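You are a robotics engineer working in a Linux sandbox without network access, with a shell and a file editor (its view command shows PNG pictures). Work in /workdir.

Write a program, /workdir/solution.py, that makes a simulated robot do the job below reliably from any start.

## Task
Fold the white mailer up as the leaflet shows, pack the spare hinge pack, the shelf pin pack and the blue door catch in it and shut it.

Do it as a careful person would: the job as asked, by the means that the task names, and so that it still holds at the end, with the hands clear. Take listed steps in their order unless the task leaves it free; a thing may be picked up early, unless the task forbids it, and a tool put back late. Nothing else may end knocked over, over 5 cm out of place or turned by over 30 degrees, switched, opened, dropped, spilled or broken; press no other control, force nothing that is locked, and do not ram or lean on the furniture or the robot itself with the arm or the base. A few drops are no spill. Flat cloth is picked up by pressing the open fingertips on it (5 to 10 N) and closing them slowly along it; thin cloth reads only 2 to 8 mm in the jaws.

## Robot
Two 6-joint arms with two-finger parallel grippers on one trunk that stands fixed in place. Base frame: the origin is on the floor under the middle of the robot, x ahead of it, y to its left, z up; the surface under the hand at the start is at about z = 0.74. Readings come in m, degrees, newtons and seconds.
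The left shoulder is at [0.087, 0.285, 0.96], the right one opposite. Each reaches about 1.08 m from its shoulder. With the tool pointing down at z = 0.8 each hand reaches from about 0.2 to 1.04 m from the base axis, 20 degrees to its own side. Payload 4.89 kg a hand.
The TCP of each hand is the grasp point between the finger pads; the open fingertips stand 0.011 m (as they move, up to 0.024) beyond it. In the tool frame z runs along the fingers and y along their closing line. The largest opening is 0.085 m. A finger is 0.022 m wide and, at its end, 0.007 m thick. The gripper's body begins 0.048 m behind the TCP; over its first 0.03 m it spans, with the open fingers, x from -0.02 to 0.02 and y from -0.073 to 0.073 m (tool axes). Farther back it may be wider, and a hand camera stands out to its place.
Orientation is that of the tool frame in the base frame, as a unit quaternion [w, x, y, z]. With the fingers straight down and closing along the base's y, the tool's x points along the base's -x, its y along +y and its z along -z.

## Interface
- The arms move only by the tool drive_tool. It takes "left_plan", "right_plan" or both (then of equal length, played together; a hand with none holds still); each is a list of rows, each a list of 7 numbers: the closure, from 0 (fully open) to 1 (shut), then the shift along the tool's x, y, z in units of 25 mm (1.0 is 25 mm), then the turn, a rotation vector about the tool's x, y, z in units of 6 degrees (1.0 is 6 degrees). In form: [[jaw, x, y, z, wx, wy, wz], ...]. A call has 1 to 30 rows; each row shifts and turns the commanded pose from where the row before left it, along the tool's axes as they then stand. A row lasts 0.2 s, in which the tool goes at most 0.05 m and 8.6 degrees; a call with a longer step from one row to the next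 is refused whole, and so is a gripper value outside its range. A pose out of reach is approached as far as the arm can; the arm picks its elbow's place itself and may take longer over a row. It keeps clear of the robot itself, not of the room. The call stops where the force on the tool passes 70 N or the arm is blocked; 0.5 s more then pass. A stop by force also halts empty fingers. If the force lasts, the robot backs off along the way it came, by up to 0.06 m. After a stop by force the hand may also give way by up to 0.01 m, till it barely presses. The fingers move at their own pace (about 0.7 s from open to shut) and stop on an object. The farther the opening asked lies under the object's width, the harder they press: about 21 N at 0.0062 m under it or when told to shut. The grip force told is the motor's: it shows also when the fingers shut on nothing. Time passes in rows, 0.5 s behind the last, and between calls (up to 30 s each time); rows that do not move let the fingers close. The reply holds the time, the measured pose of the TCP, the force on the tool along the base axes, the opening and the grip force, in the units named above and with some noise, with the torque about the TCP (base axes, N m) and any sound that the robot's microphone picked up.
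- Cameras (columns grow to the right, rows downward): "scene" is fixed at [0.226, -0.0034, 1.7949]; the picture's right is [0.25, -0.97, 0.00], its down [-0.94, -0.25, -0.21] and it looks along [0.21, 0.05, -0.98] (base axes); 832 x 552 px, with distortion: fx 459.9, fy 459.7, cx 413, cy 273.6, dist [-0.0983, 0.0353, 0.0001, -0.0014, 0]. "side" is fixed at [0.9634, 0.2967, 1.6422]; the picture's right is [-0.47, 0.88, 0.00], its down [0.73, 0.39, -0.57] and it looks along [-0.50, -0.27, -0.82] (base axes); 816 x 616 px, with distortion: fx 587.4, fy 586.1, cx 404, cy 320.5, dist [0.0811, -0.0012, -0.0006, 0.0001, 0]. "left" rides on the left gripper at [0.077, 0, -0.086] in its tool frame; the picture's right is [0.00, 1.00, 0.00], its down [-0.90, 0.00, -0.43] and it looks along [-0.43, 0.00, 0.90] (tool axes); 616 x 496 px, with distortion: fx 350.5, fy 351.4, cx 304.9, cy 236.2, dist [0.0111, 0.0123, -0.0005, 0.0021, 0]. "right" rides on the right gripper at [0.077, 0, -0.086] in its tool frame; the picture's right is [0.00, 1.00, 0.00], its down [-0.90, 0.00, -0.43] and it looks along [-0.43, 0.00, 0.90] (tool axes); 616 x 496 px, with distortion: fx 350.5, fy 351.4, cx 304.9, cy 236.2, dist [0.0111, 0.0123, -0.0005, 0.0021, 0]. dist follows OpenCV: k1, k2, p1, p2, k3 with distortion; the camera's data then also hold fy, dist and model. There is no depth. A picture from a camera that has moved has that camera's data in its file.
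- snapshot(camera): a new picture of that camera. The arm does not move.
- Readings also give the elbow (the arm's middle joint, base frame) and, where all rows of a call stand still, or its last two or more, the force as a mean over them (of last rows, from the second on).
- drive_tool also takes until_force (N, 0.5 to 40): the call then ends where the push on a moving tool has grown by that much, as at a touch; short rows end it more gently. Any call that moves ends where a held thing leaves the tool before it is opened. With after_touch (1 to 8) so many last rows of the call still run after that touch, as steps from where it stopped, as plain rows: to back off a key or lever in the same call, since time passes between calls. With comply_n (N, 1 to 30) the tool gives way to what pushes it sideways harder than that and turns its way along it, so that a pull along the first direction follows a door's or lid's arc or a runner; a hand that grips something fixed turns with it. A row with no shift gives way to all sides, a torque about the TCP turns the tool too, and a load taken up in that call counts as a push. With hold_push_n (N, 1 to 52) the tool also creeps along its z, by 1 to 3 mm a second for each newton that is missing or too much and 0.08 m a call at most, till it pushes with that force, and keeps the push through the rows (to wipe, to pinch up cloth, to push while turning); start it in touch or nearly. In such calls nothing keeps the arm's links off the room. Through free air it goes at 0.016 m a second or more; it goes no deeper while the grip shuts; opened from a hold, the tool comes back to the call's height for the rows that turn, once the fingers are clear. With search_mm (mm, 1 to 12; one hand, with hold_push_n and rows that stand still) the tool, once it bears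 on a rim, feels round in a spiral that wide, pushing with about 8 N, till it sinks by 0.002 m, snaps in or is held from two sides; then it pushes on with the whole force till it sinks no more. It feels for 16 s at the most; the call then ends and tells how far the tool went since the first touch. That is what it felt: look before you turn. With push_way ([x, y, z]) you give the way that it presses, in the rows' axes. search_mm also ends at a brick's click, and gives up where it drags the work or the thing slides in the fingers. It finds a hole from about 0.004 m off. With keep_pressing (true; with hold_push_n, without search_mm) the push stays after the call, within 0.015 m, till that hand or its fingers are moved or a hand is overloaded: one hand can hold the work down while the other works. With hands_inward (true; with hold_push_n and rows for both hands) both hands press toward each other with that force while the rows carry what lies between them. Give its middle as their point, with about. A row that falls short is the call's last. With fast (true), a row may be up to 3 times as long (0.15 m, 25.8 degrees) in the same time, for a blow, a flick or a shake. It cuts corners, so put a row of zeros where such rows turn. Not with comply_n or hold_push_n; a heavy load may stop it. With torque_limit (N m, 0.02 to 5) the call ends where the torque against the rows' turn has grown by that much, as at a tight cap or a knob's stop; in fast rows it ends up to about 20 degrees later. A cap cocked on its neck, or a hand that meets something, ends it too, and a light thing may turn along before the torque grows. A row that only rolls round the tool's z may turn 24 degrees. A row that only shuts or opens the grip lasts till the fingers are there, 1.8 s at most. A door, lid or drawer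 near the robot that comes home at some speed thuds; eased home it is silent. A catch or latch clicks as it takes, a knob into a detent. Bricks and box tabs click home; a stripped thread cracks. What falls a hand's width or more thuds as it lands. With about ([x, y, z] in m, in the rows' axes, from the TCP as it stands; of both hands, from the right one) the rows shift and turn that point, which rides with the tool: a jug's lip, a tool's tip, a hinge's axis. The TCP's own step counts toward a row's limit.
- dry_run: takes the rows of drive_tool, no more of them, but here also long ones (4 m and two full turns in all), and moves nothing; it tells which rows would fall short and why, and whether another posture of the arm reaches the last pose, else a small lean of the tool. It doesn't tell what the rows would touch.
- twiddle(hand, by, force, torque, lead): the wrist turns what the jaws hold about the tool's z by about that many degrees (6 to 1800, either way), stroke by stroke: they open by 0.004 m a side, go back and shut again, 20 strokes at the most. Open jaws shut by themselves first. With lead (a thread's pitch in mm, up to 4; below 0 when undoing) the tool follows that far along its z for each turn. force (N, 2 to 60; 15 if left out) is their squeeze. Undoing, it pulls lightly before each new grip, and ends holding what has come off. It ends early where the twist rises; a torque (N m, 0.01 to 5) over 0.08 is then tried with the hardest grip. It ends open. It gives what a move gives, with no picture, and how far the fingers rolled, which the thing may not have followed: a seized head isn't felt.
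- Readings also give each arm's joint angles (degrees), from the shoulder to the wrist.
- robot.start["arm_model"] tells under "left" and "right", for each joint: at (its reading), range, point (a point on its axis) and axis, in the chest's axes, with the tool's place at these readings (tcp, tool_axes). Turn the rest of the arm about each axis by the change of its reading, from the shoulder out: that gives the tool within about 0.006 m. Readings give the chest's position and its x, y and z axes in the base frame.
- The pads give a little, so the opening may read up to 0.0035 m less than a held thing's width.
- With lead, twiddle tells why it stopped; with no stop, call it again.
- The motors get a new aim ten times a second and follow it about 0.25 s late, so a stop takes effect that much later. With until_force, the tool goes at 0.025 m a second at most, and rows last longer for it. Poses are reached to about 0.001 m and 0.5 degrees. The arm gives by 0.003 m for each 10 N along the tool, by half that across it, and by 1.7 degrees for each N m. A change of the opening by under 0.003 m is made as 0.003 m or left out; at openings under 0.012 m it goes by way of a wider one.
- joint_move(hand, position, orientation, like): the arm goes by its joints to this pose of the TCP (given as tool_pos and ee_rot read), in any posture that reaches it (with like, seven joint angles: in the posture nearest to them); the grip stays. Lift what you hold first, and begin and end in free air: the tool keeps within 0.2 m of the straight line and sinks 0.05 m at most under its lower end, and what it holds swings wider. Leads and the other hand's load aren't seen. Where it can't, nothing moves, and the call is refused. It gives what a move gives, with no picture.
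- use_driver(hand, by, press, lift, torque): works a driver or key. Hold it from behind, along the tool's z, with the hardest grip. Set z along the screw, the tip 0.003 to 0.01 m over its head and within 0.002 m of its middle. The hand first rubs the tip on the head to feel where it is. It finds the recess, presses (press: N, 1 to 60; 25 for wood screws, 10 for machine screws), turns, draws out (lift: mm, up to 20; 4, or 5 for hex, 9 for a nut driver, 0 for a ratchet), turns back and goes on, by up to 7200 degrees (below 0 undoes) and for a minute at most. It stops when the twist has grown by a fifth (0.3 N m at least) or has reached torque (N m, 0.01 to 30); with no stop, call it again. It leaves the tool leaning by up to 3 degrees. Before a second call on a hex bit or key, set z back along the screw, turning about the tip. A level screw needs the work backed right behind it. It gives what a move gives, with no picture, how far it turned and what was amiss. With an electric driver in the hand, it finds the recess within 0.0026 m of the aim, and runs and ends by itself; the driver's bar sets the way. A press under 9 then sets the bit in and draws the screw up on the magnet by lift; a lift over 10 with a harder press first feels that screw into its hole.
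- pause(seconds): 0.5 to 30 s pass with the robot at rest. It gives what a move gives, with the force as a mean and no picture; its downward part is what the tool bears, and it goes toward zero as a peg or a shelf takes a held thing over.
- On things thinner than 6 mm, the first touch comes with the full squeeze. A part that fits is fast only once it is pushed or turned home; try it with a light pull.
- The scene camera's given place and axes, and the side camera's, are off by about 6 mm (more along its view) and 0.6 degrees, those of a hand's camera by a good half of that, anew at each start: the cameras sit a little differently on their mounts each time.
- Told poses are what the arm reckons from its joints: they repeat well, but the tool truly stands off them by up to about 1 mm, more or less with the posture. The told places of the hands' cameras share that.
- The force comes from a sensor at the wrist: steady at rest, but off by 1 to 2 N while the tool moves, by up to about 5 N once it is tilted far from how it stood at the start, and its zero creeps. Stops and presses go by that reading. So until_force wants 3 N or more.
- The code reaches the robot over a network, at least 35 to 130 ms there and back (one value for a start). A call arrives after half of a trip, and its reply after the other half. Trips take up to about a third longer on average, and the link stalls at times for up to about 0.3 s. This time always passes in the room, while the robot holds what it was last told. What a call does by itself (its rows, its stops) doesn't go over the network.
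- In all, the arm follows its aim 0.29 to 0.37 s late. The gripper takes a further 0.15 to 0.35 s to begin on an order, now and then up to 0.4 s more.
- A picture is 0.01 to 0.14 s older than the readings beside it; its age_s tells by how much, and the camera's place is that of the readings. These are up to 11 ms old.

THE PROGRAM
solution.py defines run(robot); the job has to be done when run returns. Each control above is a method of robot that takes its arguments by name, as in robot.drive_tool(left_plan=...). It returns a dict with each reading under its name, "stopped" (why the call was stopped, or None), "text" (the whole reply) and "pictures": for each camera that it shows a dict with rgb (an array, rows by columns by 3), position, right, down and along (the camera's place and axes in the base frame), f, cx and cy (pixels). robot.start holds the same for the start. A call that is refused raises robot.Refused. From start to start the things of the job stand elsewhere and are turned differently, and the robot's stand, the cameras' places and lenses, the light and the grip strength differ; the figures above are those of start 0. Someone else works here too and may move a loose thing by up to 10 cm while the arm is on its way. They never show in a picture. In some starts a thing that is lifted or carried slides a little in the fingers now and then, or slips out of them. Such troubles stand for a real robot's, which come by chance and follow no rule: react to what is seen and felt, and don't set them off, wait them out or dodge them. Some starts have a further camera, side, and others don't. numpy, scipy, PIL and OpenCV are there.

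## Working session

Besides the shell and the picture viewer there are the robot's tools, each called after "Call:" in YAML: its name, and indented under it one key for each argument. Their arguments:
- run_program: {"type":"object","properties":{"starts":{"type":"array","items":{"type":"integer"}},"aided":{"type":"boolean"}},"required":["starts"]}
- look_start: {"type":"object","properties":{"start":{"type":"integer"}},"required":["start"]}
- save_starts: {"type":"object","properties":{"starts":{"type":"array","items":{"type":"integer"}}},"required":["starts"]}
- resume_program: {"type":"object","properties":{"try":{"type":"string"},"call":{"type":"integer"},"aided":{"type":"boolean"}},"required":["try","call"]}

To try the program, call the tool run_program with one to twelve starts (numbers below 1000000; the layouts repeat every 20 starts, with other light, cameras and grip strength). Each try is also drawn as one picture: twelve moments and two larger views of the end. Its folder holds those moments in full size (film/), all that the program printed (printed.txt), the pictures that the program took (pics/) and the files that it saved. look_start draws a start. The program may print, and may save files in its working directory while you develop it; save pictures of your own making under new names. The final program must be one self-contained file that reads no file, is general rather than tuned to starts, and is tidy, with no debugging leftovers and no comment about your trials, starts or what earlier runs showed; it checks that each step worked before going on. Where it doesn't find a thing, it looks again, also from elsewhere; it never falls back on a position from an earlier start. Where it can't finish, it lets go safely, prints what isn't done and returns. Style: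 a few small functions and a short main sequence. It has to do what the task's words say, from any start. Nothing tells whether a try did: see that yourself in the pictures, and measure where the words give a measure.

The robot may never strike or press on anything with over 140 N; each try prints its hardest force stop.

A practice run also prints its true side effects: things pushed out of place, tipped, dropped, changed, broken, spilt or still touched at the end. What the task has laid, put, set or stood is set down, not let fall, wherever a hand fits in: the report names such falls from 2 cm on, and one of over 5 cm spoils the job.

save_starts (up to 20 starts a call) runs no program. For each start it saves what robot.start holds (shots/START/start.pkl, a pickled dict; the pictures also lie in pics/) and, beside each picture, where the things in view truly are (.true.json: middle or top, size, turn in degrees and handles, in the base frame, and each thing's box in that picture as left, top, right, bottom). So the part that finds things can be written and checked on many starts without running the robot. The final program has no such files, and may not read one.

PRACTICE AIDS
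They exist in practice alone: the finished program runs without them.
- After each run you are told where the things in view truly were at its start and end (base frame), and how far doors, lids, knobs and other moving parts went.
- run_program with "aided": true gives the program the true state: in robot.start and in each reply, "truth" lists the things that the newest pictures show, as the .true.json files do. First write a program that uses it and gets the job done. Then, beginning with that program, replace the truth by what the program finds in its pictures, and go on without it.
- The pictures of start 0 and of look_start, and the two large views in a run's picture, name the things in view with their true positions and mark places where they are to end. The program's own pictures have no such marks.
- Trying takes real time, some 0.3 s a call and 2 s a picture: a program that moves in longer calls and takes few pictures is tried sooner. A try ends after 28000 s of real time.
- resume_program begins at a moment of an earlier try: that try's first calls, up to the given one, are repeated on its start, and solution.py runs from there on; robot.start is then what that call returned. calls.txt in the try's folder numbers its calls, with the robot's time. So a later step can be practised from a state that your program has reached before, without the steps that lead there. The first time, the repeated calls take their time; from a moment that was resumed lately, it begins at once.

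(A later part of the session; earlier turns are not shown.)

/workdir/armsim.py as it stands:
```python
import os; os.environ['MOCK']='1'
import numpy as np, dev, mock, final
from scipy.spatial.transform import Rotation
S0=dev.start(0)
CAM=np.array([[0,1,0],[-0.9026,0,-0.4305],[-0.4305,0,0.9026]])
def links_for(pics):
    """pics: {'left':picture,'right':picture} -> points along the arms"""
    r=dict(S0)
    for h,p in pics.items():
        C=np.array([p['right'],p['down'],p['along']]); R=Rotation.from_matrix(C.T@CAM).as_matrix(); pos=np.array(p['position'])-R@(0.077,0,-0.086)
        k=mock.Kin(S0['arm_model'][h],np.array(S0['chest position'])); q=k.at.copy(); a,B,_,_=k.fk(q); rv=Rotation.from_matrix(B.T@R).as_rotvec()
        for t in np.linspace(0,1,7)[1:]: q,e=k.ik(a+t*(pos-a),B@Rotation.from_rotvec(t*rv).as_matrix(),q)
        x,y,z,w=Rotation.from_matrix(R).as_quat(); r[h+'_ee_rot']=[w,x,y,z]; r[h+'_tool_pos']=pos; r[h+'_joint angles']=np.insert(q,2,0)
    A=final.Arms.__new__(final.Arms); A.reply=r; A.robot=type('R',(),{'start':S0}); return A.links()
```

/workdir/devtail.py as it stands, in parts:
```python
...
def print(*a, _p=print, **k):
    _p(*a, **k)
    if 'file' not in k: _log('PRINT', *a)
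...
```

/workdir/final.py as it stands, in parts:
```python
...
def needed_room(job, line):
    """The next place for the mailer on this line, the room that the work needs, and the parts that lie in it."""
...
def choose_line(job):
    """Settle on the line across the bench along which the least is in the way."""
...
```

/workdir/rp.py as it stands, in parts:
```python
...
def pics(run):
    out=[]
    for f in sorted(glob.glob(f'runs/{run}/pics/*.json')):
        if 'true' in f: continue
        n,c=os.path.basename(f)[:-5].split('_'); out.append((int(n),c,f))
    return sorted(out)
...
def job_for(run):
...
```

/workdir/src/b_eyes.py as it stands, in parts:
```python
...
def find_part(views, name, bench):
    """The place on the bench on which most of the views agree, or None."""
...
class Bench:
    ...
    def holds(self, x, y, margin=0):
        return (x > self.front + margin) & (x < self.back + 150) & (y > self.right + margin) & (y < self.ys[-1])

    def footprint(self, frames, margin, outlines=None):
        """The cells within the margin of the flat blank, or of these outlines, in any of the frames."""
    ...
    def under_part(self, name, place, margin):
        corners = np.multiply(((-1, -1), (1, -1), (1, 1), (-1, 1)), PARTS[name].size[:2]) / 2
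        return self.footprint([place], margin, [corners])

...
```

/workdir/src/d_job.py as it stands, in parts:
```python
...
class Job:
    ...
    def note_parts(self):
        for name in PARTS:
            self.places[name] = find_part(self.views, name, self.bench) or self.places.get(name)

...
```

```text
truly, at the end (base frame, m): white mailer middle [0.557, -0.02, 0.741], turned -90.0 degrees; spare hinge pack middle [0.559, 0.015, 0.753], turned -180.0 degrees; white mailer inside top [0.561, -0.02, 0.743], turned -90.0 degrees; shelf pin pack middle [0.577, -0.059, 0.752], turned 0.0 degrees; blue door catch middle [0.527, -0.054, 0.751], turned -90.0 degrees; white mailer left wall top middle [0.557, 0.085, 0.805], turned to 88.6 degrees (shut 90.0, open 0.0); white mailer right wall top middle [0.557, -0.126, 0.805], turned to 88.7 degrees (shut 90.0, open 0.0); white mailer left lid wing middle [0.557, 0.075, 0.779], turned to 93.3 degrees (shut 90.0, open 0.0); white mailer left outer wall middle [0.557, 0.088, 0.773], turned to 89.6 degrees (shut 90.0, open 0.0); white mailer right lid wing middle [0.557, -0.116, 0.779], turned to 93.9 degrees (shut 90.0, open 0.0); white mailer right outer wall middle [0.557, -0.129, 0.773], turned to 89.6 degrees (shut 90.0, open 0.0); white mailer left back ear middle [0.593, 0.085, 0.771], turned to 89.6 degrees (shut 90.0, open 0.0); white mailer left inner wall middle [0.557, 0.081, 0.774], turned to 90.7 degrees (shut 90.0, open 0.0); white mailer right back ear middle [0.593, -0.125, 0.771], turned to 89.6 degrees (shut 90.0, open 0.0); white mailer right inner wall middle [0.557, -0.122, 0.774], turned to 90.7 degrees (shut 90.0, open 0.0); white mailer left front ear middle [0.52, 0.085, 0.772], turned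 to 89.6 degrees (shut 90.0, open 0.0)
truly, parts that move: white mailer left inner wall turns from 90 (shut) to 0 (open) degrees: 0 at the start, 0 to 132.4 on the way, 90.7 at the end; white mailer left wall top turns from 90 (shut) to 0 (open) degrees: 0 at the start, -2.2 to 88.7 on the way, 88.6 at the end; white mailer left outer wall turns from 90 (shut) to 0 (open) degrees: 0 at the start, 0 to 90.5 on the way, 89.6 at the end; white mailer left front ear turns from 90 (shut) to 0 (open) degrees: -0 at the start, -57.4 to 170 on the way, 89.6 at the end; white mailer left back ear turns from 90 (shut) to 0 (open) degrees: 0 at the start, -49.4 to 161.8 on the way, 89.6 at the end; white mailer right inner wall turns from 90 (shut) to 0 (open) degrees: 0 at the start, 0 to 132.1 on the way, 90.7 at the end; white mailer front wall turns from 90 (shut) to 0 (open) degrees: 0 at the start, 0 to 154.7 on the way, 89.2 at the end; white mailer right back ear turns from 90 (shut) to 0 (open) degrees: 0 at the start, -49.4 to 162.3 on the way, 89.6 at the end
A step went wrong: stopped in row 6 (right hand): the held thing left the tool; the commanded pose is now the measured one.
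A step went wrong: the right hand finds nothing to press on.
The mailer is folded, packed and shut.

start 3015: the program ran to its end; ended at 627 s after 312 calls; force stops 0; side effects: none; picture: runs/043_start3015/film.png
truly, at the start (base frame, m): white mailer middle [0.389, -0.108, 0.741], turned -86.0 degrees; spare hinge pack middle [0.397, 0.307, 0.75], turned 124.0 degrees; white mailer inside top [0.393, -0.108, 0.743], turned -86.0 degrees; shelf pin pack middle [0.442, -0.414, 0.749], turned -117.0 degrees; blue door catch middle [0.654, -0.371, 0.748], turned -141.0 degrees; white mailer left lid wing middle [0.576, 0.026, 0.741], turned to 0.0 degrees (shut 90.0, open 0.0); white mailer left back ear middle [0.476, 0.033, 0.741], turned to 0.0 degrees (shut 90.0, open 0.0); white mailer lid middle [0.583, -0.095, 0.741], turned to -0.0 degrees (shut 90.0, open 0.0); white mailer tuck flap middle [0.676, -0.088, 0.741], turned to -0.0 degrees (shut 90.0, open 0.0); white mailer back wall middle [0.487, -0.101, 0.741], turned to -0.0 degrees (shut 90.0, open 0.0); mailer leaflet middle [0.884, -0.055, 0.873], turned -90.0 degrees; white mailer left outer wall middle [0.379, 0.031, 0.741], turned to 0.0 degrees (shut 90.0, open 0.0); white mailer left wall top middle [0.377, 0.066, 0.741], turned to 0.0 degrees (shut 90.0, open 0.0); white mailer left inner wall middle [0.374, 0.1, 0.741], turned to 0.0 degrees (shut 90.0, open 0.0); white mailer right inner wall middle [0.404, -0.317, 0.741], turned to 0.0 degrees (shut 90.0, open 0.0); white mailer right wall top middle [0.402, -0.283, 0.741], turned to 0.0 degrees (shut 90.0, open 0.0)
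truly, at the end (base frame, m): white mailer middle [0.506, 0.019, 0.741], turned -89.0 degrees; spare hinge pack middle [0.509, 0.052, 0.753], turned -179.0 degrees; white mailer inside top [0.51, 0.019, 0.743], turned -89.0 degrees; shelf pin pack middle [0.526, -0.02, 0.752], turned -179.0 degrees; blue door catch middle [0.476, -0.018, 0.751], turned -89.0 degrees; white mailer left wall top middle [0.504, 0.124, 0.805], turned to 88.6 degrees (shut 90.0, open 0.0); white mailer right wall top middle [0.507, -0.087, 0.804], turned to 92.8 degrees (shut 90.0, open 0.0); white mailer left lid wing middle [0.504, 0.113, 0.779], turned to 95.6 degrees (shut 90.0, open 0.0); white mailer left outer wall middle [0.504, 0.127, 0.773], turned to 89.6 degrees (shut 90.0, open 0.0); white mailer left back ear middle [0.54, 0.124, 0.771], turned to 89.6 degrees (shut 90.0, open 0.0); white mailer left inner wall middle [0.504, 0.12, 0.774], turned to 90.7 degrees (shut 90.0, open 0.0); white mailer right lid wing middle [0.506, -0.077, 0.779], turned to 94.7 degrees (shut 90.0, open 0.0); white mailer right outer wall middle [0.507, -0.09, 0.773], turned to 89.6 degrees (shut 90.0, open 0.0); white mailer right back ear middle [0.543, -0.086, 0.771], turned to 89.6 degrees (shut 90.0, open 0.0); white mailer right inner wall middle [0.507, -0.083, 0.773], turned to 86.5 degrees (shut 90.0, open 0.0); white mailer left front ear middle [0.467, 0.123, 0.772], turned to 89.7 degrees (shut 90.0, open 0.0)
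truly, parts that move: white mailer left lid wing turns from 90 (shut) to 0 (open) degrees: 0 at the start, 0 to 170.1 on the way, 95.6 at the end; white mailer left back ear turns from 90 (shut) to 0 (open) degrees: 0 at the start, -52.8 to 165.8 on the way, 89.6 at the end; white mailer lid turns from 90 (shut) to 0 (open) degrees: -0 at the start, -4 to 91.2 on the way, 90.8 at the end; white mailer tuck flap turns from 90 (shut) to 0 (open) degrees: -0 at the start, -0 to 117.5 on the way, 88.8 at the end; white mailer back wall turns from 90 (shut) to 0 (open) degrees: -0 at the start, -0 to 155.6 on the way, 91.2 at the end; white mailer left outer wall turns from 90 (shut) to 0 (open) degrees: 0 at the start, 0 to 90.5 on the way, 89.6 at the end; white mailer left wall top turns from 90 (shut) to 0 (open) degrees: 0 at the start, -2.3 to 88.7 on the way, 88.6 at the end; white mailer left inner wall turns from 90 (shut) to 0 (open) degrees: 0 at the start, 0 to 131 on the way, 90.7 at the end
The mailer is folded, packed and shut.

start 3017: the program ran to its end; ended at 616 s after 304 calls; force stops 0; side effects: none; picture: runs/043_start3017/film.png
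truly, at the start (base frame, m): white mailer middle [0.399, 0.005, 0.741], turned -105.0 degrees; spare hinge pack middle [0.382, 0.476, 0.75], turned 84.0 degrees; white mailer inside top [0.403, 0.004, 0.743], turned -105.0 degrees; shelf pin pack middle [0.322, -0.294, 0.749], turned -57.0 degrees; blue door catch middle [0.497, -0.293, 0.748], turned -148.0 degrees; white mailer left inner wall middle [0.453, 0.207, 0.741], turned to 0.0 degrees (shut 90.0, open 0.0); white mailer left wall top middle [0.444, 0.174, 0.741], turned to 0.0 degrees (shut 90.0, open 0.0); white mailer left back ear middle [0.527, 0.11, 0.741], turned to 0.0 degrees (shut 90.0, open 0.0); white mailer left outer wall middle [0.435, 0.14, 0.741], turned to 0.0 degrees (shut 90.0, open 0.0); white mailer left lid wing middle [0.619, 0.071, 0.741], turned to 0.0 degrees (shut 90.0, open 0.0); white mailer right lid wing middle [0.558, -0.162, 0.741], turned to 0.0 degrees (shut 90.0, open 0.0); white mailer left front ear middle [0.34, 0.16, 0.741], turned to -0.0 degrees (shut 90.0, open 0.0); white mailer tuck flap middle [0.677, -0.069, 0.741], turned to -0.0 degrees (shut 90.0, open 0.0); white mailer back wall middle [0.494, -0.02, 0.741], turned to -0.0 degrees (shut 90.0, open 0.0); white mailer right back ear middle [0.458, -0.15, 0.741], turned to 0.0 degrees (shut 90.0, open 0.0); white mailer lid middle [0.587, -0.045, 0.741], turned to -0.0 degrees (shut 90.0, open 0.0)
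truly, at the end (base frame, m): white mailer middle [0.518, 0.02, 0.741], turned -90.0 degrees; spare hinge pack middle [0.523, 0.055, 0.753], turned 0.0 degrees; white mailer inside top [0.522, 0.02, 0.743], turned -90.0 degrees; shelf pin pack middle [0.541, -0.018, 0.752], turned 1.0 degrees; blue door catch middle [0.489, -0.014, 0.751], turned -90.0 degrees; white mailer left wall top middle [0.518, 0.126, 0.805], turned to 89.4 degrees (shut 90.0, open 0.0); white mailer right wall top middle [0.518, -0.085, 0.804], turned to 93.2 degrees (shut 90.0, open 0.0); white mailer left lid wing middle [0.517, 0.115, 0.779], turned to 95.8 degrees (shut 90.0, open 0.0); white mailer left outer wall middle [0.518, 0.129, 0.773], turned to 89.6 degrees (shut 90.0, open 0.0); white mailer right lid wing middle [0.518, -0.075, 0.779], turned to 94.3 degrees (shut 90.0, open 0.0); white mailer right outer wall middle [0.518, -0.088, 0.773], turned to 89.6 degrees (shut 90.0, open 0.0); white mailer left back ear middle [0.554, 0.126, 0.771], turned to 89.6 degrees (shut 90.0, open 0.0); white mailer left inner wall middle [0.518, 0.122, 0.774], turned to 90.0 degrees (shut 90.0, open 0.0); white mailer right back ear middle [0.554, -0.085, 0.771], turned to 89.6 degrees (shut 90.0, open 0.0); white mailer right inner wall middle [0.518, -0.081, 0.773], turned to 86.2 degrees (shut 90.0, open 0.0); white mailer left front ear middle [0.481, 0.125, 0.772], turned to 89.6 degrees (shut 90.0, open 0.0)
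truly, parts that move: white mailer left inner wall turns from 90 (shut) to 0 (open) degrees: 0 at the start, 0 to 131.8 on the way, 90 at the end; white mailer left wall top turns from 90 (shut) to 0 (open) degrees: 0 at the start, -2.2 to 89.4 on the way, 89.4 at the end; white mailer left back ear turns from 90 (shut) to 0 (open) degrees: 0 at the start, -54.3 to 165.1 on the way, 89.6 at the end; white mailer left outer wall turns from 90 (shut) to 0 (open) degrees: 0 at the start, 0 to 90.6 on the way, 89.6 at the end; white mailer left lid wing turns from 90 (shut) to 0 (open) degrees: 0 at the start, 0 to 171.4 on the way, 95.8 at the end; white mailer right lid wing turns from 90 (shut) to 0 (open) degrees: 0 at the start, 0 to 167.4 on the way, 94.3 at the end; white mailer left front ear turns from 90 (shut) to 0 (open) degrees: -0 at the start, -70.1 to 168.9 on the way, 89.6 at the end; white mailer tuck flap turns from 90 (shut) to 0 (open) degrees: -0 at the start, -0 to 121.4 on the way, 88.8 at the end
A step went wrong: the right hand finds nothing to press on.
The mailer is folded, packed and shut.

start 3018: the program ran to its end; ended at 641 s after 307 calls; force stops 0; side effects: none; picture: runs/043_start3018/film.png
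truly, at the start (base frame, m): white mailer middle [0.42, 0.003, 0.741], turned -69.0 degrees; spare hinge pack middle [0.617, 0.261, 0.75], turned -176.0 degrees; white mailer inside top [0.423, 0.005, 0.743], turned -69.0 degrees; shelf pin pack middle [0.359, -0.256, 0.749], turned 175.0 degrees; blue door catch middle [0.596, -0.259, 0.748], turned 136.0 degrees; white mailer left lid wing middle [0.561, 0.185, 0.741], turned to 0.0 degrees (shut 90.0, open 0.0); white mailer right inner wall middle [0.493, -0.192, 0.741], turned to 0.0 degrees (shut 90.0, open 0.0); white mailer left back ear middle [0.463, 0.164, 0.741], turned to 0.0 degrees (shut 90.0, open 0.0); white mailer right wall top middle [0.481, -0.16, 0.741], turned to 0.0 degrees (shut 90.0, open 0.0); white mailer lid middle [0.602, 0.072, 0.741], turned to -0.0 degrees (shut 90.0, open 0.0); white mailer back wall middle [0.512, 0.038, 0.741], turned to -0.0 degrees (shut 90.0, open 0.0); white mailer right outer wall middle [0.469, -0.128, 0.741], turned to 0.0 degrees (shut 90.0, open 0.0); white mailer tuck flap middle [0.689, 0.104, 0.741], turned to -0.0 degrees (shut 90.0, open 0.0); white mailer left outer wall middle [0.371, 0.135, 0.741], turned to 0.0 degrees (shut 90.0, open 0.0); white mailer left wall top middle [0.358, 0.167, 0.741], turned to 0.0 degrees (shut 90.0, open 0.0); white mailer right back ear middle [0.558, -0.089, 0.741], turned to 0.0 degrees (shut 90.0, open 0.0)
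truly, at the end (base frame, m): white mailer middle [0.509, 0.052, 0.741], turned -90.0 degrees; spare hinge pack middle [0.511, 0.085, 0.753], turned 180.0 degrees; white mailer inside top [0.513, 0.052, 0.743], turned -90.0 degrees; shelf pin pack middle [0.529, 0.014, 0.752], turned -180.0 degrees; blue door catch middle [0.477, 0.016, 0.751], turned 91.0 degrees; white mailer left wall top middle [0.509, 0.157, 0.805], turned to 88.7 degrees (shut 90.0, open 0.0); white mailer right wall top middle [0.509, -0.053, 0.805], turned to 88.0 degrees (shut 90.0, open 0.0); white mailer left lid wing middle [0.509, 0.147, 0.779], turned to 95.5 degrees (shut 90.0, open 0.0); white mailer left outer wall middle [0.509, 0.16, 0.773], turned to 89.6 degrees (shut 90.0, open 0.0); white mailer right lid wing middle [0.509, -0.044, 0.779], turned to 94.0 degrees (shut 90.0, open 0.0); white mailer right outer wall middle [0.509, -0.057, 0.773], turned to 89.6 degrees (shut 90.0, open 0.0); white mailer left back ear middle [0.545, 0.157, 0.771], turned to 89.6 degrees (shut 90.0, open 0.0); white mailer left inner wall middle [0.509, 0.153, 0.774], turned to 90.6 degrees (shut 90.0, open 0.0); white mailer right back ear middle [0.545, -0.053, 0.771], turned to 89.6 degrees (shut 90.0, open 0.0); white mailer right inner wall middle [0.509, -0.05, 0.774], turned to 91.4 degrees (shut 90.0, open 0.0); white mailer left front ear middle [0.472, 0.157, 0.772], turned to 89.6 degrees (shut 90.0, open 0.0)
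truly, parts that move: white mailer left lid wing turns from 90 (shut) to 0 (open) degrees: 0 at the start, 0 to 167 on the way, 95.5 at the end; white mailer right inner wall turns from 90 (shut) to 0 (open) degrees: 0 at the start, 0 to 132.4 on the way, 91.4 at the end; white mailer left back ear turns from 90 (shut) to 0 (open) degrees: 0 at the start, -49.8 to 162.5 on the way, 89.6 at the end; white mailer right wall top turns from 90 (shut) to 0 (open) degrees: 0 at the start, -2.3 to 88.2 on the way, 88 at the end; white mailer lid turns from 90 (shut) to 0 (open) degrees: -0 at the start, -4 to 90.9 on the way, 90.8 at the end; white mailer back wall turns from 90 (shut) to 0 (open) degrees: -0 at the start, -0 to 154.6 on the way, 91.2 at the end; white mailer right outer wall turns from 90 (shut) to 0 (open) degrees: 0 at the start, 0 to 90.5 on the way, 89.6 at the end; white mailer tuck flap turns from 90 (shut) to 0 (open) degrees: -0 at the start, -0 to 121 on the way, 88.8 at the end
The mailer is folded, packed and shut.

start 3019: the program ran to its end; ended at 600 s after 308 calls; force stops 0; side effects: none; picture: runs/043_start3019/film.png
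truly, at the start (base frame, m): white mailer middle [0.555, 0.095, 0.741], turned -106.0 degrees; spare hinge pack middle [0.737, 0.363, 0.75], turned -36.0 degrees; white mailer inside top [0.559, 0.094, 0.743], turned -106.0 degrees; shelf pin pack middle [0.774, -0.231, 0.749], turned -20.0 degrees; blue door catch middle [0.435, -0.214, 0.748], turned -51.0 degrees; white mailer left front ear middle [0.5, 0.251, 0.741], turned to -0.0 degrees (shut 90.0, open 0.0); white mailer left outer wall middle [0.594, 0.229, 0.741], turned to 0.0 degrees (shut 90.0, open 0.0); white mailer right inner wall middle [0.496, -0.106, 0.741], turned to 0.0 degrees (shut 90.0, open 0.0); white mailer front wall middle [0.461, 0.122, 0.741], turned to 0.0 degrees (shut 90.0, open 0.0); white mailer left wall top middle [0.604, 0.263, 0.741], turned to 0.0 degrees (shut 90.0, open 0.0); white mailer right wall top middle [0.506, -0.073, 0.741], turned to 0.0 degrees (shut 90.0, open 0.0); white mailer left inner wall middle [0.614, 0.295, 0.741], turned to 0.0 degrees (shut 90.0, open 0.0); white mailer right outer wall middle [0.515, -0.04, 0.741], turned to 0.0 degrees (shut 90.0, open 0.0); white mailer right back ear middle [0.61, -0.062, 0.741], turned to 0.0 degrees (shut 90.0, open 0.0); white mailer left back ear middle [0.686, 0.197, 0.741], turned to 0.0 degrees (shut 90.0, open 0.0); white mailer back wall middle [0.649, 0.067, 0.741], turned to -0.0 degrees (shut 90.0, open 0.0)
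truly, at the end (base frame, m): white mailer middle [0.564, 0.019, 0.741], turned -90.0 degrees; spare hinge pack middle [0.566, 0.053, 0.753], turned -1.0 degrees; white mailer inside top [0.568, 0.019, 0.743], turned -90.0 degrees; shelf pin pack middle [0.583, -0.02, 0.752], turned 0.0 degrees; blue door catch middle [0.534, -0.015, 0.751], turned -90.0 degrees; white mailer left wall top middle [0.564, 0.125, 0.805], turned to 89.0 degrees (shut 90.0, open 0.0); white mailer right wall top middle [0.564, -0.086, 0.805], turned to 86.7 degrees (shut 90.0, open 0.0); white mailer left lid wing middle [0.563, 0.115, 0.779], turned to 94.2 degrees (shut 90.0, open 0.0); white mailer left outer wall middle [0.564, 0.128, 0.773], turned to 89.6 degrees (shut 90.0, open 0.0); white mailer right lid wing middle [0.563, -0.076, 0.779], turned to 93.9 degrees (shut 90.0, open 0.0); white mailer right outer wall middle [0.564, -0.089, 0.773], turned to 89.6 degrees (shut 90.0, open 0.0); white mailer left inner wall middle [0.564, 0.121, 0.774], turned to 90.4 degrees (shut 90.0, open 0.0); white mailer left back ear middle [0.6, 0.124, 0.771], turned to 89.6 degrees (shut 90.0, open 0.0); white mailer right inner wall middle [0.564, -0.082, 0.774], turned to 92.7 degrees (shut 90.0, open 0.0); white mailer right back ear middle [0.6, -0.086, 0.771], turned to 89.6 degrees (shut 90.0, open 0.0); white mailer left front ear middle [0.527, 0.125, 0.772], turned to 89.6 degrees (shut 90.0, open 0.0)
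truly, parts that move: white mailer left front ear turns from 90 (shut) to 0 (open) degrees: -0 at the start, -67.7 to 170.9 on the way, 89.6 at the end; white mailer left outer wall turns from 90 (shut) to 0 (open) degrees: 0 at the start, 0 to 90.5 on the way, 89.6 at the end; white mailer right inner wall turns from 90 (shut) to 0 (open) degrees: 0 at the start, 0 to 131.1 on the way, 92.7 at the end; white mailer front wall turns from 90 (shut) to 0 (open) degrees: 0 at the start, 0 to 157.9 on the way, 89.2 at the end; white mailer left wall top turns from 90 (shut) to 0 (open) degrees: 0 at the start, -2.2 to 89 on the way, 89 at the end; white mailer right wall top turns from 90 (shut) to 0 (open) degrees: 0 at the start, -2.3 to 86.9 on the way, 86.7 at the end; white mailer left inner wall turns from 90 (shut) to 0 (open) degrees: 0 at the start, 0 to 132.5 on the way, 90.4 at the end; white mailer right outer wall turns from 90 (shut) to 0 (open) degrees: 0 at the start, -2.2 to 90.5 on the way, 89.6 at the end
A step went wrong: the right hand finds nothing to press on.
The mailer is folded, packed and shut.

start 3002: the program ran to its end; ended at 1006 s after 586 calls; force stops 0; side effects: none; picture: runs/043_start3002/film.png
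truly, at the start (base frame, m): white mailer middle [0.585, -0.133, 0.741], turned -62.0 degrees; spare hinge pack middle [0.579, 0.252, 0.75], turned -123.0 degrees; white mailer inside top [0.588, -0.131, 0.743], turned -62.0 degrees; shelf pin pack middle [0.644, -0.48, 0.749], turned 124.0 degrees; blue door catch middle [0.813, -0.276, 0.748], turned -173.0 degrees; white mailer right front ear middle [0.563, -0.297, 0.741], turned to -0.0 degrees (shut 90.0, open 0.0); white mailer left back ear middle [0.606, 0.032, 0.741], turned to 0.0 degrees (shut 90.0, open 0.0); white mailer left wall top middle [0.502, 0.021, 0.741], turned to 0.0 degrees (shut 90.0, open 0.0); white mailer left outer wall middle [0.518, -0.01, 0.741], turned to 0.0 degrees (shut 90.0, open 0.0); white mailer left inner wall middle [0.485, 0.051, 0.741], turned to 0.0 degrees (shut 90.0, open 0.0); white mailer left lid wing middle [0.7, 0.066, 0.741], turned to 0.0 degrees (shut 90.0, open 0.0); white mailer right inner wall middle [0.684, -0.317, 0.741], turned to 0.0 degrees (shut 90.0, open 0.0); white mailer left front ear middle [0.435, -0.06, 0.741], turned to -0.0 degrees (shut 90.0, open 0.0); white mailer right wall top middle [0.668, -0.287, 0.741], turned to 0.0 degrees (shut 90.0, open 0.0); white mailer back wall middle [0.671, -0.086, 0.741], turned to -0.0 degrees (shut 90.0, open 0.0); white mailer right outer wall middle [0.651, -0.256, 0.741], turned to 0.0 degrees (shut 90.0, open 0.0)
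truly, at the end (base frame, m): white mailer middle [0.57, 0.018, 0.741], turned -88.0 degrees; spare hinge pack middle [0.571, 0.052, 0.753], turned -179.0 degrees; white mailer inside top [0.574, 0.018, 0.743], turned -88.0 degrees; shelf pin pack middle [0.593, -0.02, 0.752], turned -177.0 degrees; blue door catch middle [0.543, -0.016, 0.751], turned -88.0 degrees; white mailer right wall top middle [0.573, -0.087, 0.805], turned to 86.8 degrees (shut 90.0, open 0.0); white mailer left wall top middle [0.567, 0.123, 0.804], turned to 92.0 degrees (shut 90.0, open 0.0); white mailer right lid wing middle [0.572, -0.077, 0.779], turned to 95.5 degrees (shut 90.0, open 0.0); white mailer right outer wall middle [0.573, -0.09, 0.773], turned to 89.6 degrees (shut 90.0, open 0.0); white mailer left lid wing middle [0.567, 0.113, 0.779], turned to 95.2 degrees (shut 90.0, open 0.0); white mailer right inner wall middle [0.573, -0.083, 0.774], turned to 92.6 degrees (shut 90.0, open 0.0); white mailer left outer wall middle [0.567, 0.127, 0.773], turned to 89.6 degrees (shut 90.0, open 0.0); white mailer right back ear middle [0.609, -0.086, 0.771], turned to 89.6 degrees (shut 90.0, open 0.0); white mailer left back ear middle [0.603, 0.124, 0.771], turned to 89.6 degrees (shut 90.0, open 0.0); white mailer left inner wall middle [0.567, 0.119, 0.773], turned to 87.4 degrees (shut 90.0, open 0.0); white mailer right front ear middle [0.536, -0.088, 0.772], turned to 89.6 degrees (shut 90.0, open 0.0)
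truly, parts that move: white mailer right front ear turns from 90 (shut) to 0 (open) degrees: -0 at the start, -64.5 to 164.9 on the way, 89.6 at the end; white mailer left back ear turns from 90 (shut) to 0 (open) degrees: 0 at the start, -43.6 to 163.6 on the way, 89.6 at the end; white mailer left wall top turns from 90 (shut) to 0 (open) degrees: 0 at the start, -2.3 to 92 on the way, 92 at the end; white mailer left outer wall turns from 90 (shut) to 0 (open) degrees: 0 at the start, 0 to 90.5 on the way, 89.6 at the end; white mailer left inner wall turns from 90 (shut) to 0 (open) degrees: 0 at the start, 0 to 130.9 on the way, 87.4 at the end; white mailer left lid wing turns from 90 (shut) to 0 (open) degrees: 0 at the start, 0 to 169.8 on the way, 95.2 at the end; white mailer right inner wall turns from 90 (shut) to 0 (open) degrees: 0 at the start, 0 to 132.8 on the way, 92.6 at the end; white mailer left front ear turns from 90 (shut) to 0 (open) degrees: -0 at the start, -64.5 to 167.5 on the way, 89.6 at the end
A step went wrong: the fingers landed on something beside the spare hinge pack.
A step went wrong: the spare hinge pack does not get down to the bench.
The mailer is folded, packed and shut.

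start 3014: the program ran to its end; ended at 1044 s after 586 calls; force stops 0; side effects: none; picture: runs/043_start3014/film.png
truly, at the start (base frame, m): white mailer middle [0.484, -0.082, 0.741], turned -55.0 degrees; spare hinge pack middle [0.742, 0.2, 0.75], turned -158.0 degrees; white mailer inside top [0.487, -0.079, 0.743], turned -55.0 degrees; shelf pin pack middle [0.48, -0.384, 0.749], turned 0.0 degrees; blue door catch middle [0.638, -0.451, 0.748], turned 40.0 degrees; white mailer left lid wing middle [0.575, 0.129, 0.741], turned to 0.0 degrees (shut 90.0, open 0.0); white mailer left back ear middle [0.486, 0.084, 0.741], turned to 0.0 degrees (shut 90.0, open 0.0); white mailer lid middle [0.643, 0.03, 0.741], turned to 0.0 degrees (shut 90.0, open 0.0); white mailer back wall middle [0.564, -0.025, 0.741], turned to 0.0 degrees (shut 90.0, open 0.0); white mailer left outer wall middle [0.403, 0.033, 0.742], turned to -0.0 degrees (shut 90.0, open 0.0); white mailer left wall top middle [0.383, 0.062, 0.742], turned to 0.0 degrees (shut 90.0, open 0.0); white mailer tuck flap middle [0.719, 0.083, 0.741], turned to -0.0 degrees (shut 90.0, open 0.0); white mailer left inner wall middle [0.364, 0.09, 0.742], turned to 0.0 degrees (shut 90.0, open 0.0); white mailer right lid wing middle [0.713, -0.068, 0.741], turned to 0.0 degrees (shut 90.0, open 0.0); white mailer left front ear middle [0.327, -0.027, 0.742], turned to -0.0 degrees (shut 90.0, open 0.0); white mailer right inner wall middle [0.603, -0.253, 0.741], turned to 0.0 degrees (shut 90.0, open 0.0)
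truly, at the end (base frame, m): white mailer middle [0.513, 0.021, 0.741], turned -90.0 degrees; spare hinge pack middle [0.517, 0.054, 0.753], turned 178.0 degrees; white mailer inside top [0.517, 0.021, 0.743], turned -90.0 degrees; shelf pin pack middle [0.535, -0.018, 0.752], turned 0.0 degrees; blue door catch middle [0.485, -0.013, 0.751], turned 89.0 degrees; white mailer left wall top middle [0.513, 0.126, 0.804], turned to 92.7 degrees (shut 90.0, open 0.0); white mailer right wall top middle [0.512, -0.084, 0.804], turned to 90.8 degrees (shut 90.0, open 0.0); white mailer left lid wing middle [0.513, 0.115, 0.779], turned to 97.3 degrees (shut 90.0, open 0.0); white mailer right lid wing middle [0.512, -0.074, 0.779], turned to 94.4 degrees (shut 90.0, open 0.0); white mailer left outer wall middle [0.513, 0.129, 0.773], turned to 89.6 degrees (shut 90.0, open 0.0); white mailer right outer wall middle [0.512, -0.088, 0.773], turned to 89.6 degrees (shut 90.0, open 0.0); white mailer left back ear middle [0.549, 0.126, 0.771], turned to 89.6 degrees (shut 90.0, open 0.0); white mailer right back ear middle [0.548, -0.085, 0.771], turned to 89.6 degrees (shut 90.0, open 0.0); white mailer left inner wall middle [0.513, 0.122, 0.773], turned to 86.6 degrees (shut 90.0, open 0.0); white mailer right inner wall middle [0.512, -0.081, 0.773], turned to 88.5 degrees (shut 90.0, open 0.0); white mailer left front ear middle [0.476, 0.126, 0.772], turned to 89.6 degrees (shut 90.0, open 0.0)
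truly, parts that move: white mailer left lid wing turns from 90 (shut) to 0 (open) degrees: 0 at the start, 0 to 170.3 on the way, 97.3 at the end; white mailer left back ear turns from 90 (shut) to 0 (open) degrees: 0 at the start, -48.5 to 166.1 on the way, 89.6 at the end; white mailer lid turns from 90 (shut) to 0 (open) degrees: 0 at the start, -4.1 to 90.8 on the way, 90.8 at the end; white mailer back wall turns from 90 (shut) to 0 (open) degrees: 0 at the start, 0 to 154.3 on the way, 91.2 at the end; white mailer left outer wall turns from 90 (shut) to 0 (open) degrees: -0 at the start, -0 to 90.5 on the way, 89.6 at the end; white mailer left wall top turns from 90 (shut) to 0 (open) degrees: 0 at the start, -2.2 to 92.8 on the way, 92.7 at the end; white mailer tuck flap turns from 90 (shut) to 0 (open) degrees: -0 at the start, -0 to 118.9 on the way, 88.8 at the end; white mailer left inner wall turns from 90 (shut) to 0 (open) degrees: 0 at the start, 0 to 130.8 on the way, 86.6 at the end
A step went wrong: the spare hinge pack is not squarely in the fingers.
A step went wrong: stopped in row 7 (right hand): the held thing left the tool; the commanded pose is now the measured one.
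A step went wrong: stopped in row 18 (right hand): the held thing left the tool; the commanded pose is now the measured one.
The mailer is folded, packed and shut.
```

View /workdir/runs/043_start3007/film.png

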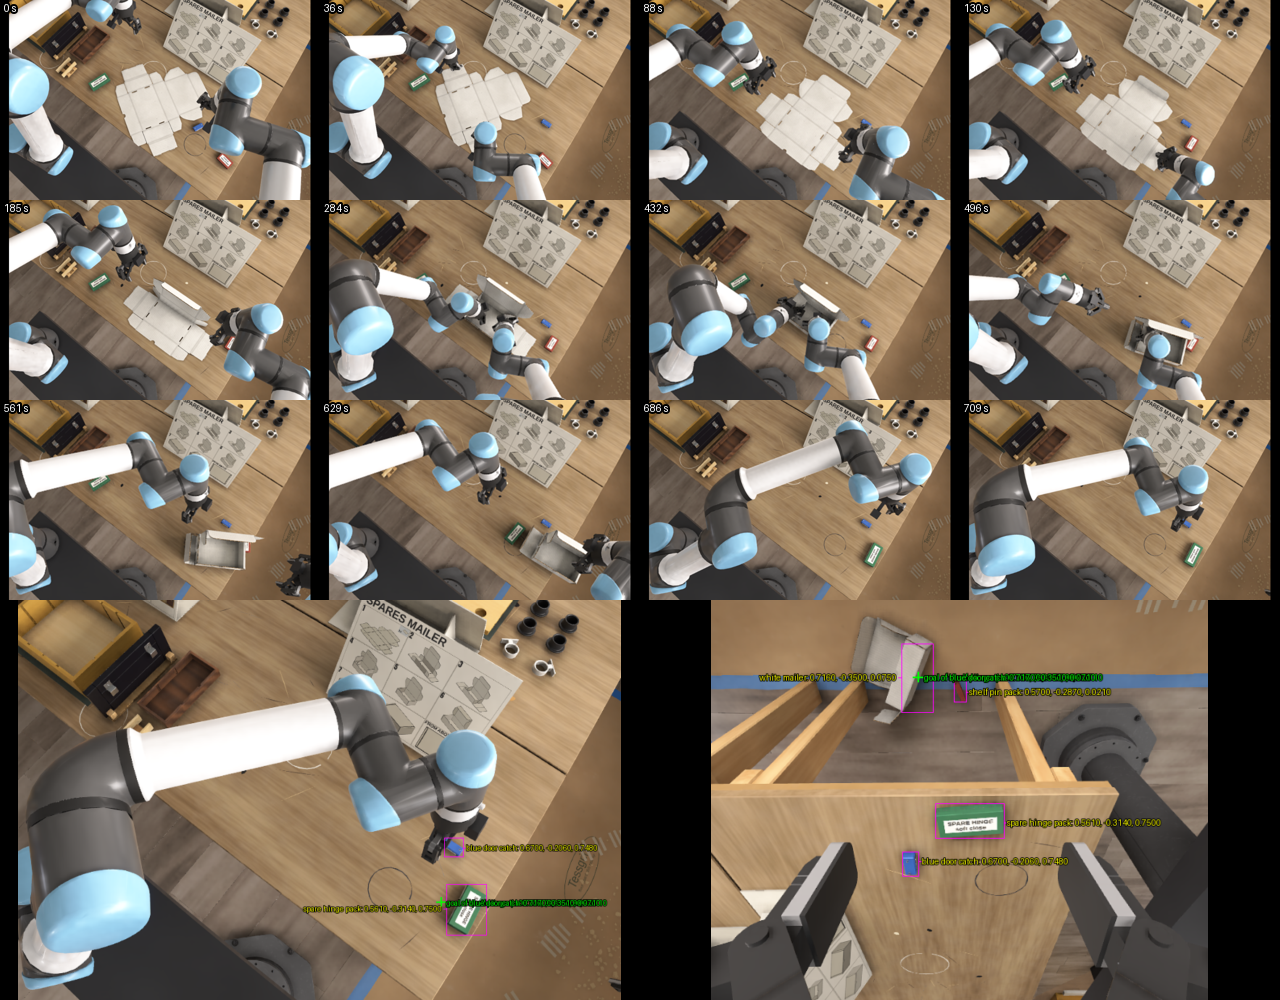

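```bash
cd /workdir; python3 - <<'E'
from rp import *
for r in ('043_start3007','043_start3002','043_start3014'): print(r,' '.join(f'{n}{c[0]}' for n,c,f in pics(r) if c!='left' and not (c=='right' and any(m==n-2 and k=='scene' for m,k,_ in pics(r)))))
E
```

```text
043_start3007 0r 0s 0s 2s 6s 11r 24s 30s 39s 44r 48r 60s 66s 73s 96s 121s 126s 133s 153s 175s 179r 196s 200r 230s 258s 274s 290s 306s 322s 326r 338s 355s 359s 368s 384s 388s 392s 396s 400s
043_start3002 0r 0s 0s 2s 6s 17s 36s 58s 80s 101s 122s 142s 162s 182s 201s 220s 240s 259s 278s 299s 318s 337s 342s 349s 354s 360s 381s 386s 392s 411s 416s 422s 442s 446r 462s 466r 495s 527s 542s 546r 557s 573s 578r 589s 594r 605s 609r 626s
043_start3014 0r 0s 0s 2s 6s 25s 44s 63s 81s 99s 116s 133s 150s 166s 182s 198s 214s 230s 246s 266s 282s 298s 314s 325s 330s 337s 342s 348s 369s 374s 380s 399s 419s 423r 439s 443r 474s 505s 520s 524r 535s 551s 556r 562s 567r 578s 583r 589s 594r 605s 609r 626s
```

```bash
cd /workdir && cat > sh.py <<'E'
import sys,glob
from PIL import Image,ImageDraw
run=sys.argv[1]; ims=[]
for n in sys.argv[2:]:
    f=glob.glob(f'/workdir/runs/{run}/film/{n[1:]}_*.png' if n[0]=='f' else f'/workdir/runs/{run}/pics/{int(n):03d}_*.png')[0]
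    im=Image.open(f).convert('RGB')
    if im.width>700: im=im.crop((150,40,766,536))
    ImageDraw.Draw(im).text((5,5),f.split('/')[-1],fill=(255,255,0)); ims.append(im.resize((493,397),Image.LANCZOS))
S=Image.new('RGB',(493*3,397*-(-len(ims)//3)))
for k,i in enumerate(ims): S.paste(i,(k%3*493,k//3*397))
S.save('/workdir/pics/a.png')
E
python3 sh.py 043_start3007 230 231 232 258 259 260 274 275 276; sed -n '195,262p' runs/043_start3007/calls.txt | awk '{printf "%s:%s%s ",$1,$2,substr($4,1,1)}'
```

```text
195:378.9d 196:380.0d 197:385.7d 198:385.8s 199:385.9s 200:386.0s 201:392.5d 202:392.5s 203:394.1d 204:395.1d 205:397.4d 206:399.5d 207:400.6d 208:402.8d 209:404.1d 210:407.0d 211:410.6p 212:414.8d 213:416.9d 214:419.9d 215:422.0d 216:424.6d 217:426.4d 218:428.1d 219:432.0d 220:433.3d 221:436.0d 222:437.1d 223:442.1d 224:442.2s 225:442.3s 226:442.4s 227:448.6d 228:448.7s 229:450.2d 230:451.3d 231:453.8d 232:458.1d 233:460.6p 234:462.5d 235:463.6d 236:464.8d 237:465.9d 238:470.8d 239:470.9s 240:471.0s 241:471.1s 242:479.7d 243:479.8s 244:481.3d 245:482.4d 246:485.1d 247:489.4d 248:491.9p 249:493.8d 250:494.9d 251:496.1d 252:497.2d 253:500.9d 254:501.0s 255:501.1s 256:501.2s 257:510.1d 258:510.2s 259:511.7d 260:513.0d 261:515.6d 262:519.9d 
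```

View /workdir/pics/a.png

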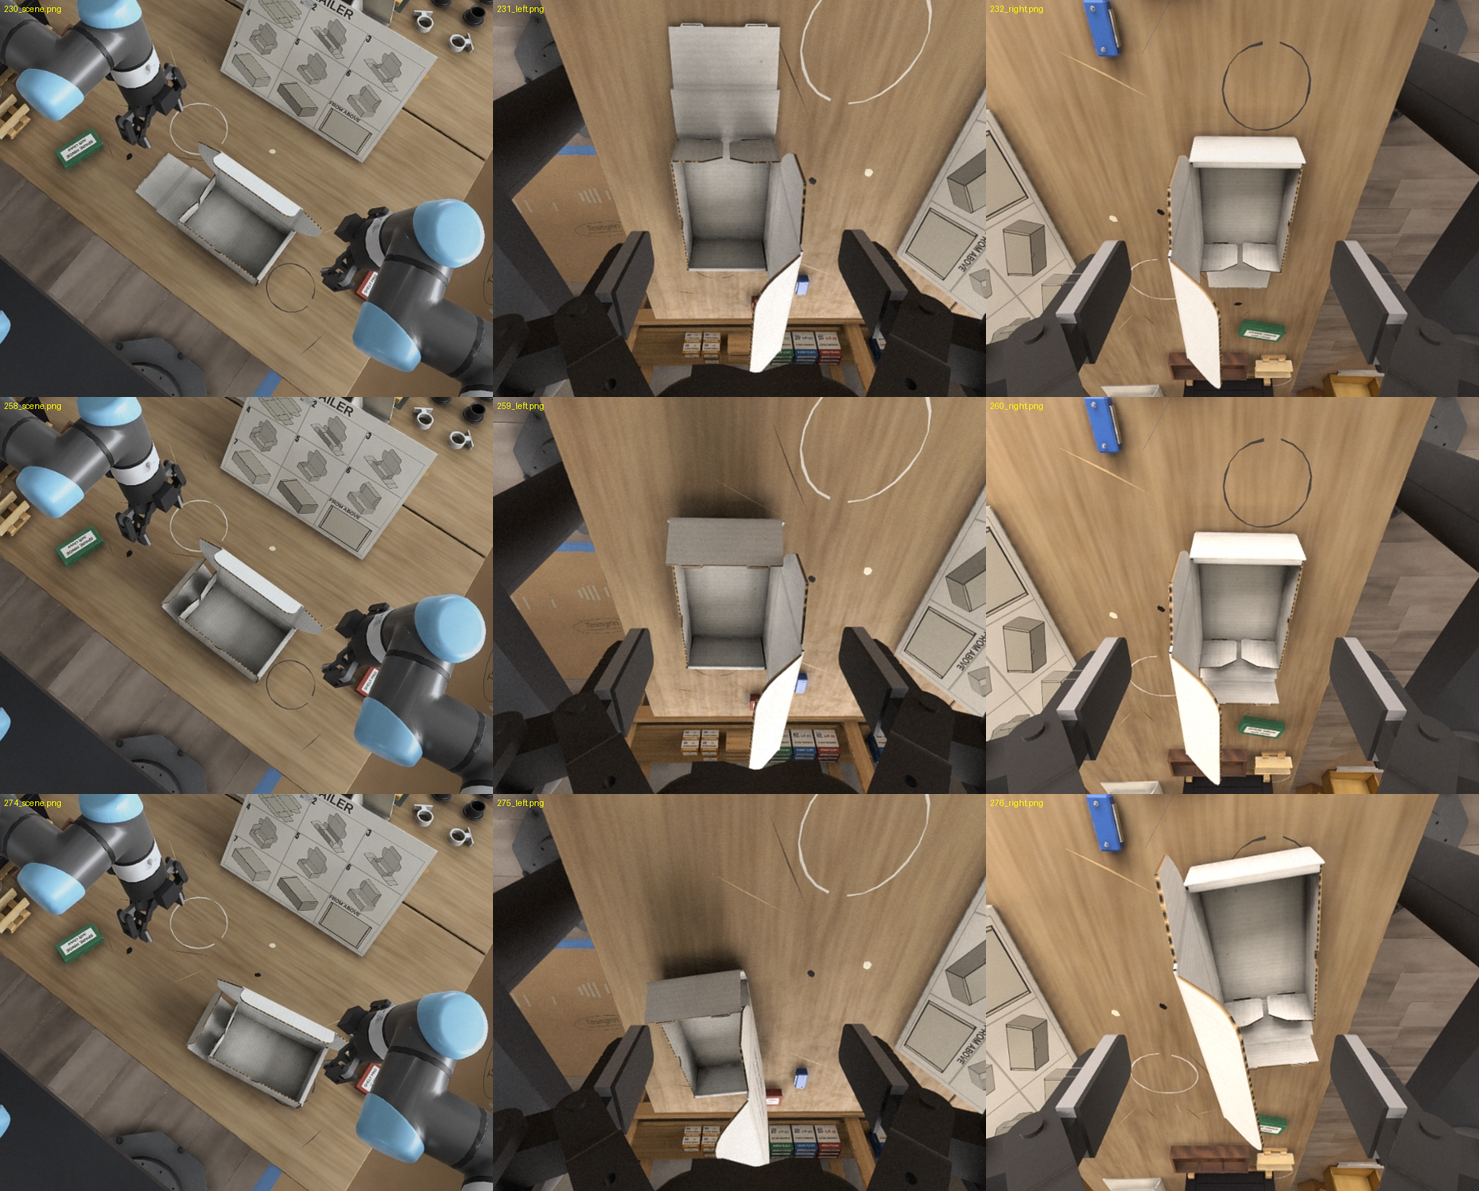

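```bash
cd /workdir && cat > t14.py <<'E'
from rp import *
import pickle
for run,k in (('043_start3002',0),('043_start3014',1)):
    if k!=int(sys.argv[1]): continue
    job=job_for(run); job.line=0; job.note_parts(); b=job.bench; choose_line(job)
    print(run,'front',b.front,'back',b.back,'right',b.right,'line',job.line,{n[:5]:(round(p.x),round(p.y),round(p.yaw)) for n,p in job.places.items()})
    goal,zone,names=needed_room(job,job.line); print(names)
    im=np.full((*zone.shape,3),200,np.uint8); im[zone]=(255,200,150); im[b.clutter]=(60,60,60); im[~b.holds(b.grid[...,0],b.grid[...,1])]//=2
    im[b.footprint([job.frame],0)]=255
    for n,p in job.places.items(): im[b.under_part(n,p,0)]=(0,160,0)
    for t in job.T[2:17]:
        p=find_part(job.V(t),'spare hinge pack',b); print(t[0][0],p and (round(p.x),round(p.y),round(p.yaw)),end='; ')
        if p: im[int((p.x-b.xs[0])/4),int((p.y-b.ys[0])/4)]=(0,0,255)
    cv2.imwrite(f'pics/z{k}.png',cv2.resize(im[::-1,::-1],None,fx=2,fy=2,interpolation=cv2.INTER_NEAREST))
    pickle.dump((job.frame.x,job.frame.y,job.frame.yaw,job.line,b.__dict__,{n:(p.x,p.y,p.yaw) for n,p in job.places.items()}),open(f'/tmp/b{k}.pkl','wb'))
E
export OMP_NUM_THREADS=1; python3 t14.py 0 > /tmp/o0.txt 2>&1 & python3 t14.py 1 > /tmp/o1.txt 2>&1; wait; cat /tmp/o0.txt; echo; cat /tmp/o1.txt; python3 -c "
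import cv2,numpy as np
a=np.hstack([cv2.imread(f'pics/z{k}.png') for k in (0,1)])
import glob
s=[cv2.resize(cv2.imread(glob.glob(f'runs/043_start{r}/pics/{n}_scene.png')[0]),(760,504)) for r,n in ((3002,122),(3014,116))]
cv2.imwrite('pics/a.png',np.vstack([a,np.hstack(s)]))"
```

```text
043_start3002 front 432.8024338142152 back 940.8024338142152 right -558.1784837437109 line 20 {'spare': (580, 252, 57), 'shelf': (644, -481, 124), 'blue ': (814, -277, 6)}
['spare hinge pack']
17 (565, 173, 56); 36 (759, 287, 100); 58 (761, 287, 100); 80 (760, 285, 98); 101 (760, 287, 94); 122 (760, 285, 95); 142 (760, 286, 98); 162 (761, 288, 97); 182 (760, 289, 94); 201 (760, 286, 98); 220 (760, 287, 98); 240 (758, 287, 102); 259 (759, 286, 99); 278 (759, 289, 99); 299 (759, 290, 95); 
043_start3014 front 330.4718689920493 back 846.4718689920493 right -511.19280054769877 line 20 {'spare': (744, 197, 22), 'shelf': (479, -386, 0), 'blue ': (638, -453, 41)}
['spare hinge pack']
25 (764, 188, 180); 44 (764, 187, 179); 63 (764, 187, 180); 81 (762, 186, 180); 99 (763, 187, 180); 116 (764, 185, 180); 133 (763, 187, 179); 150 (763, 187, 179); 166 (764, 185, 180); 182 (764, 189, 180); 198 (763, 187, 180); 214 (763, 188, 179); 230 (763, 186, 179); 246 (763, 187, 179); 266 (763, 187, 179); 
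```

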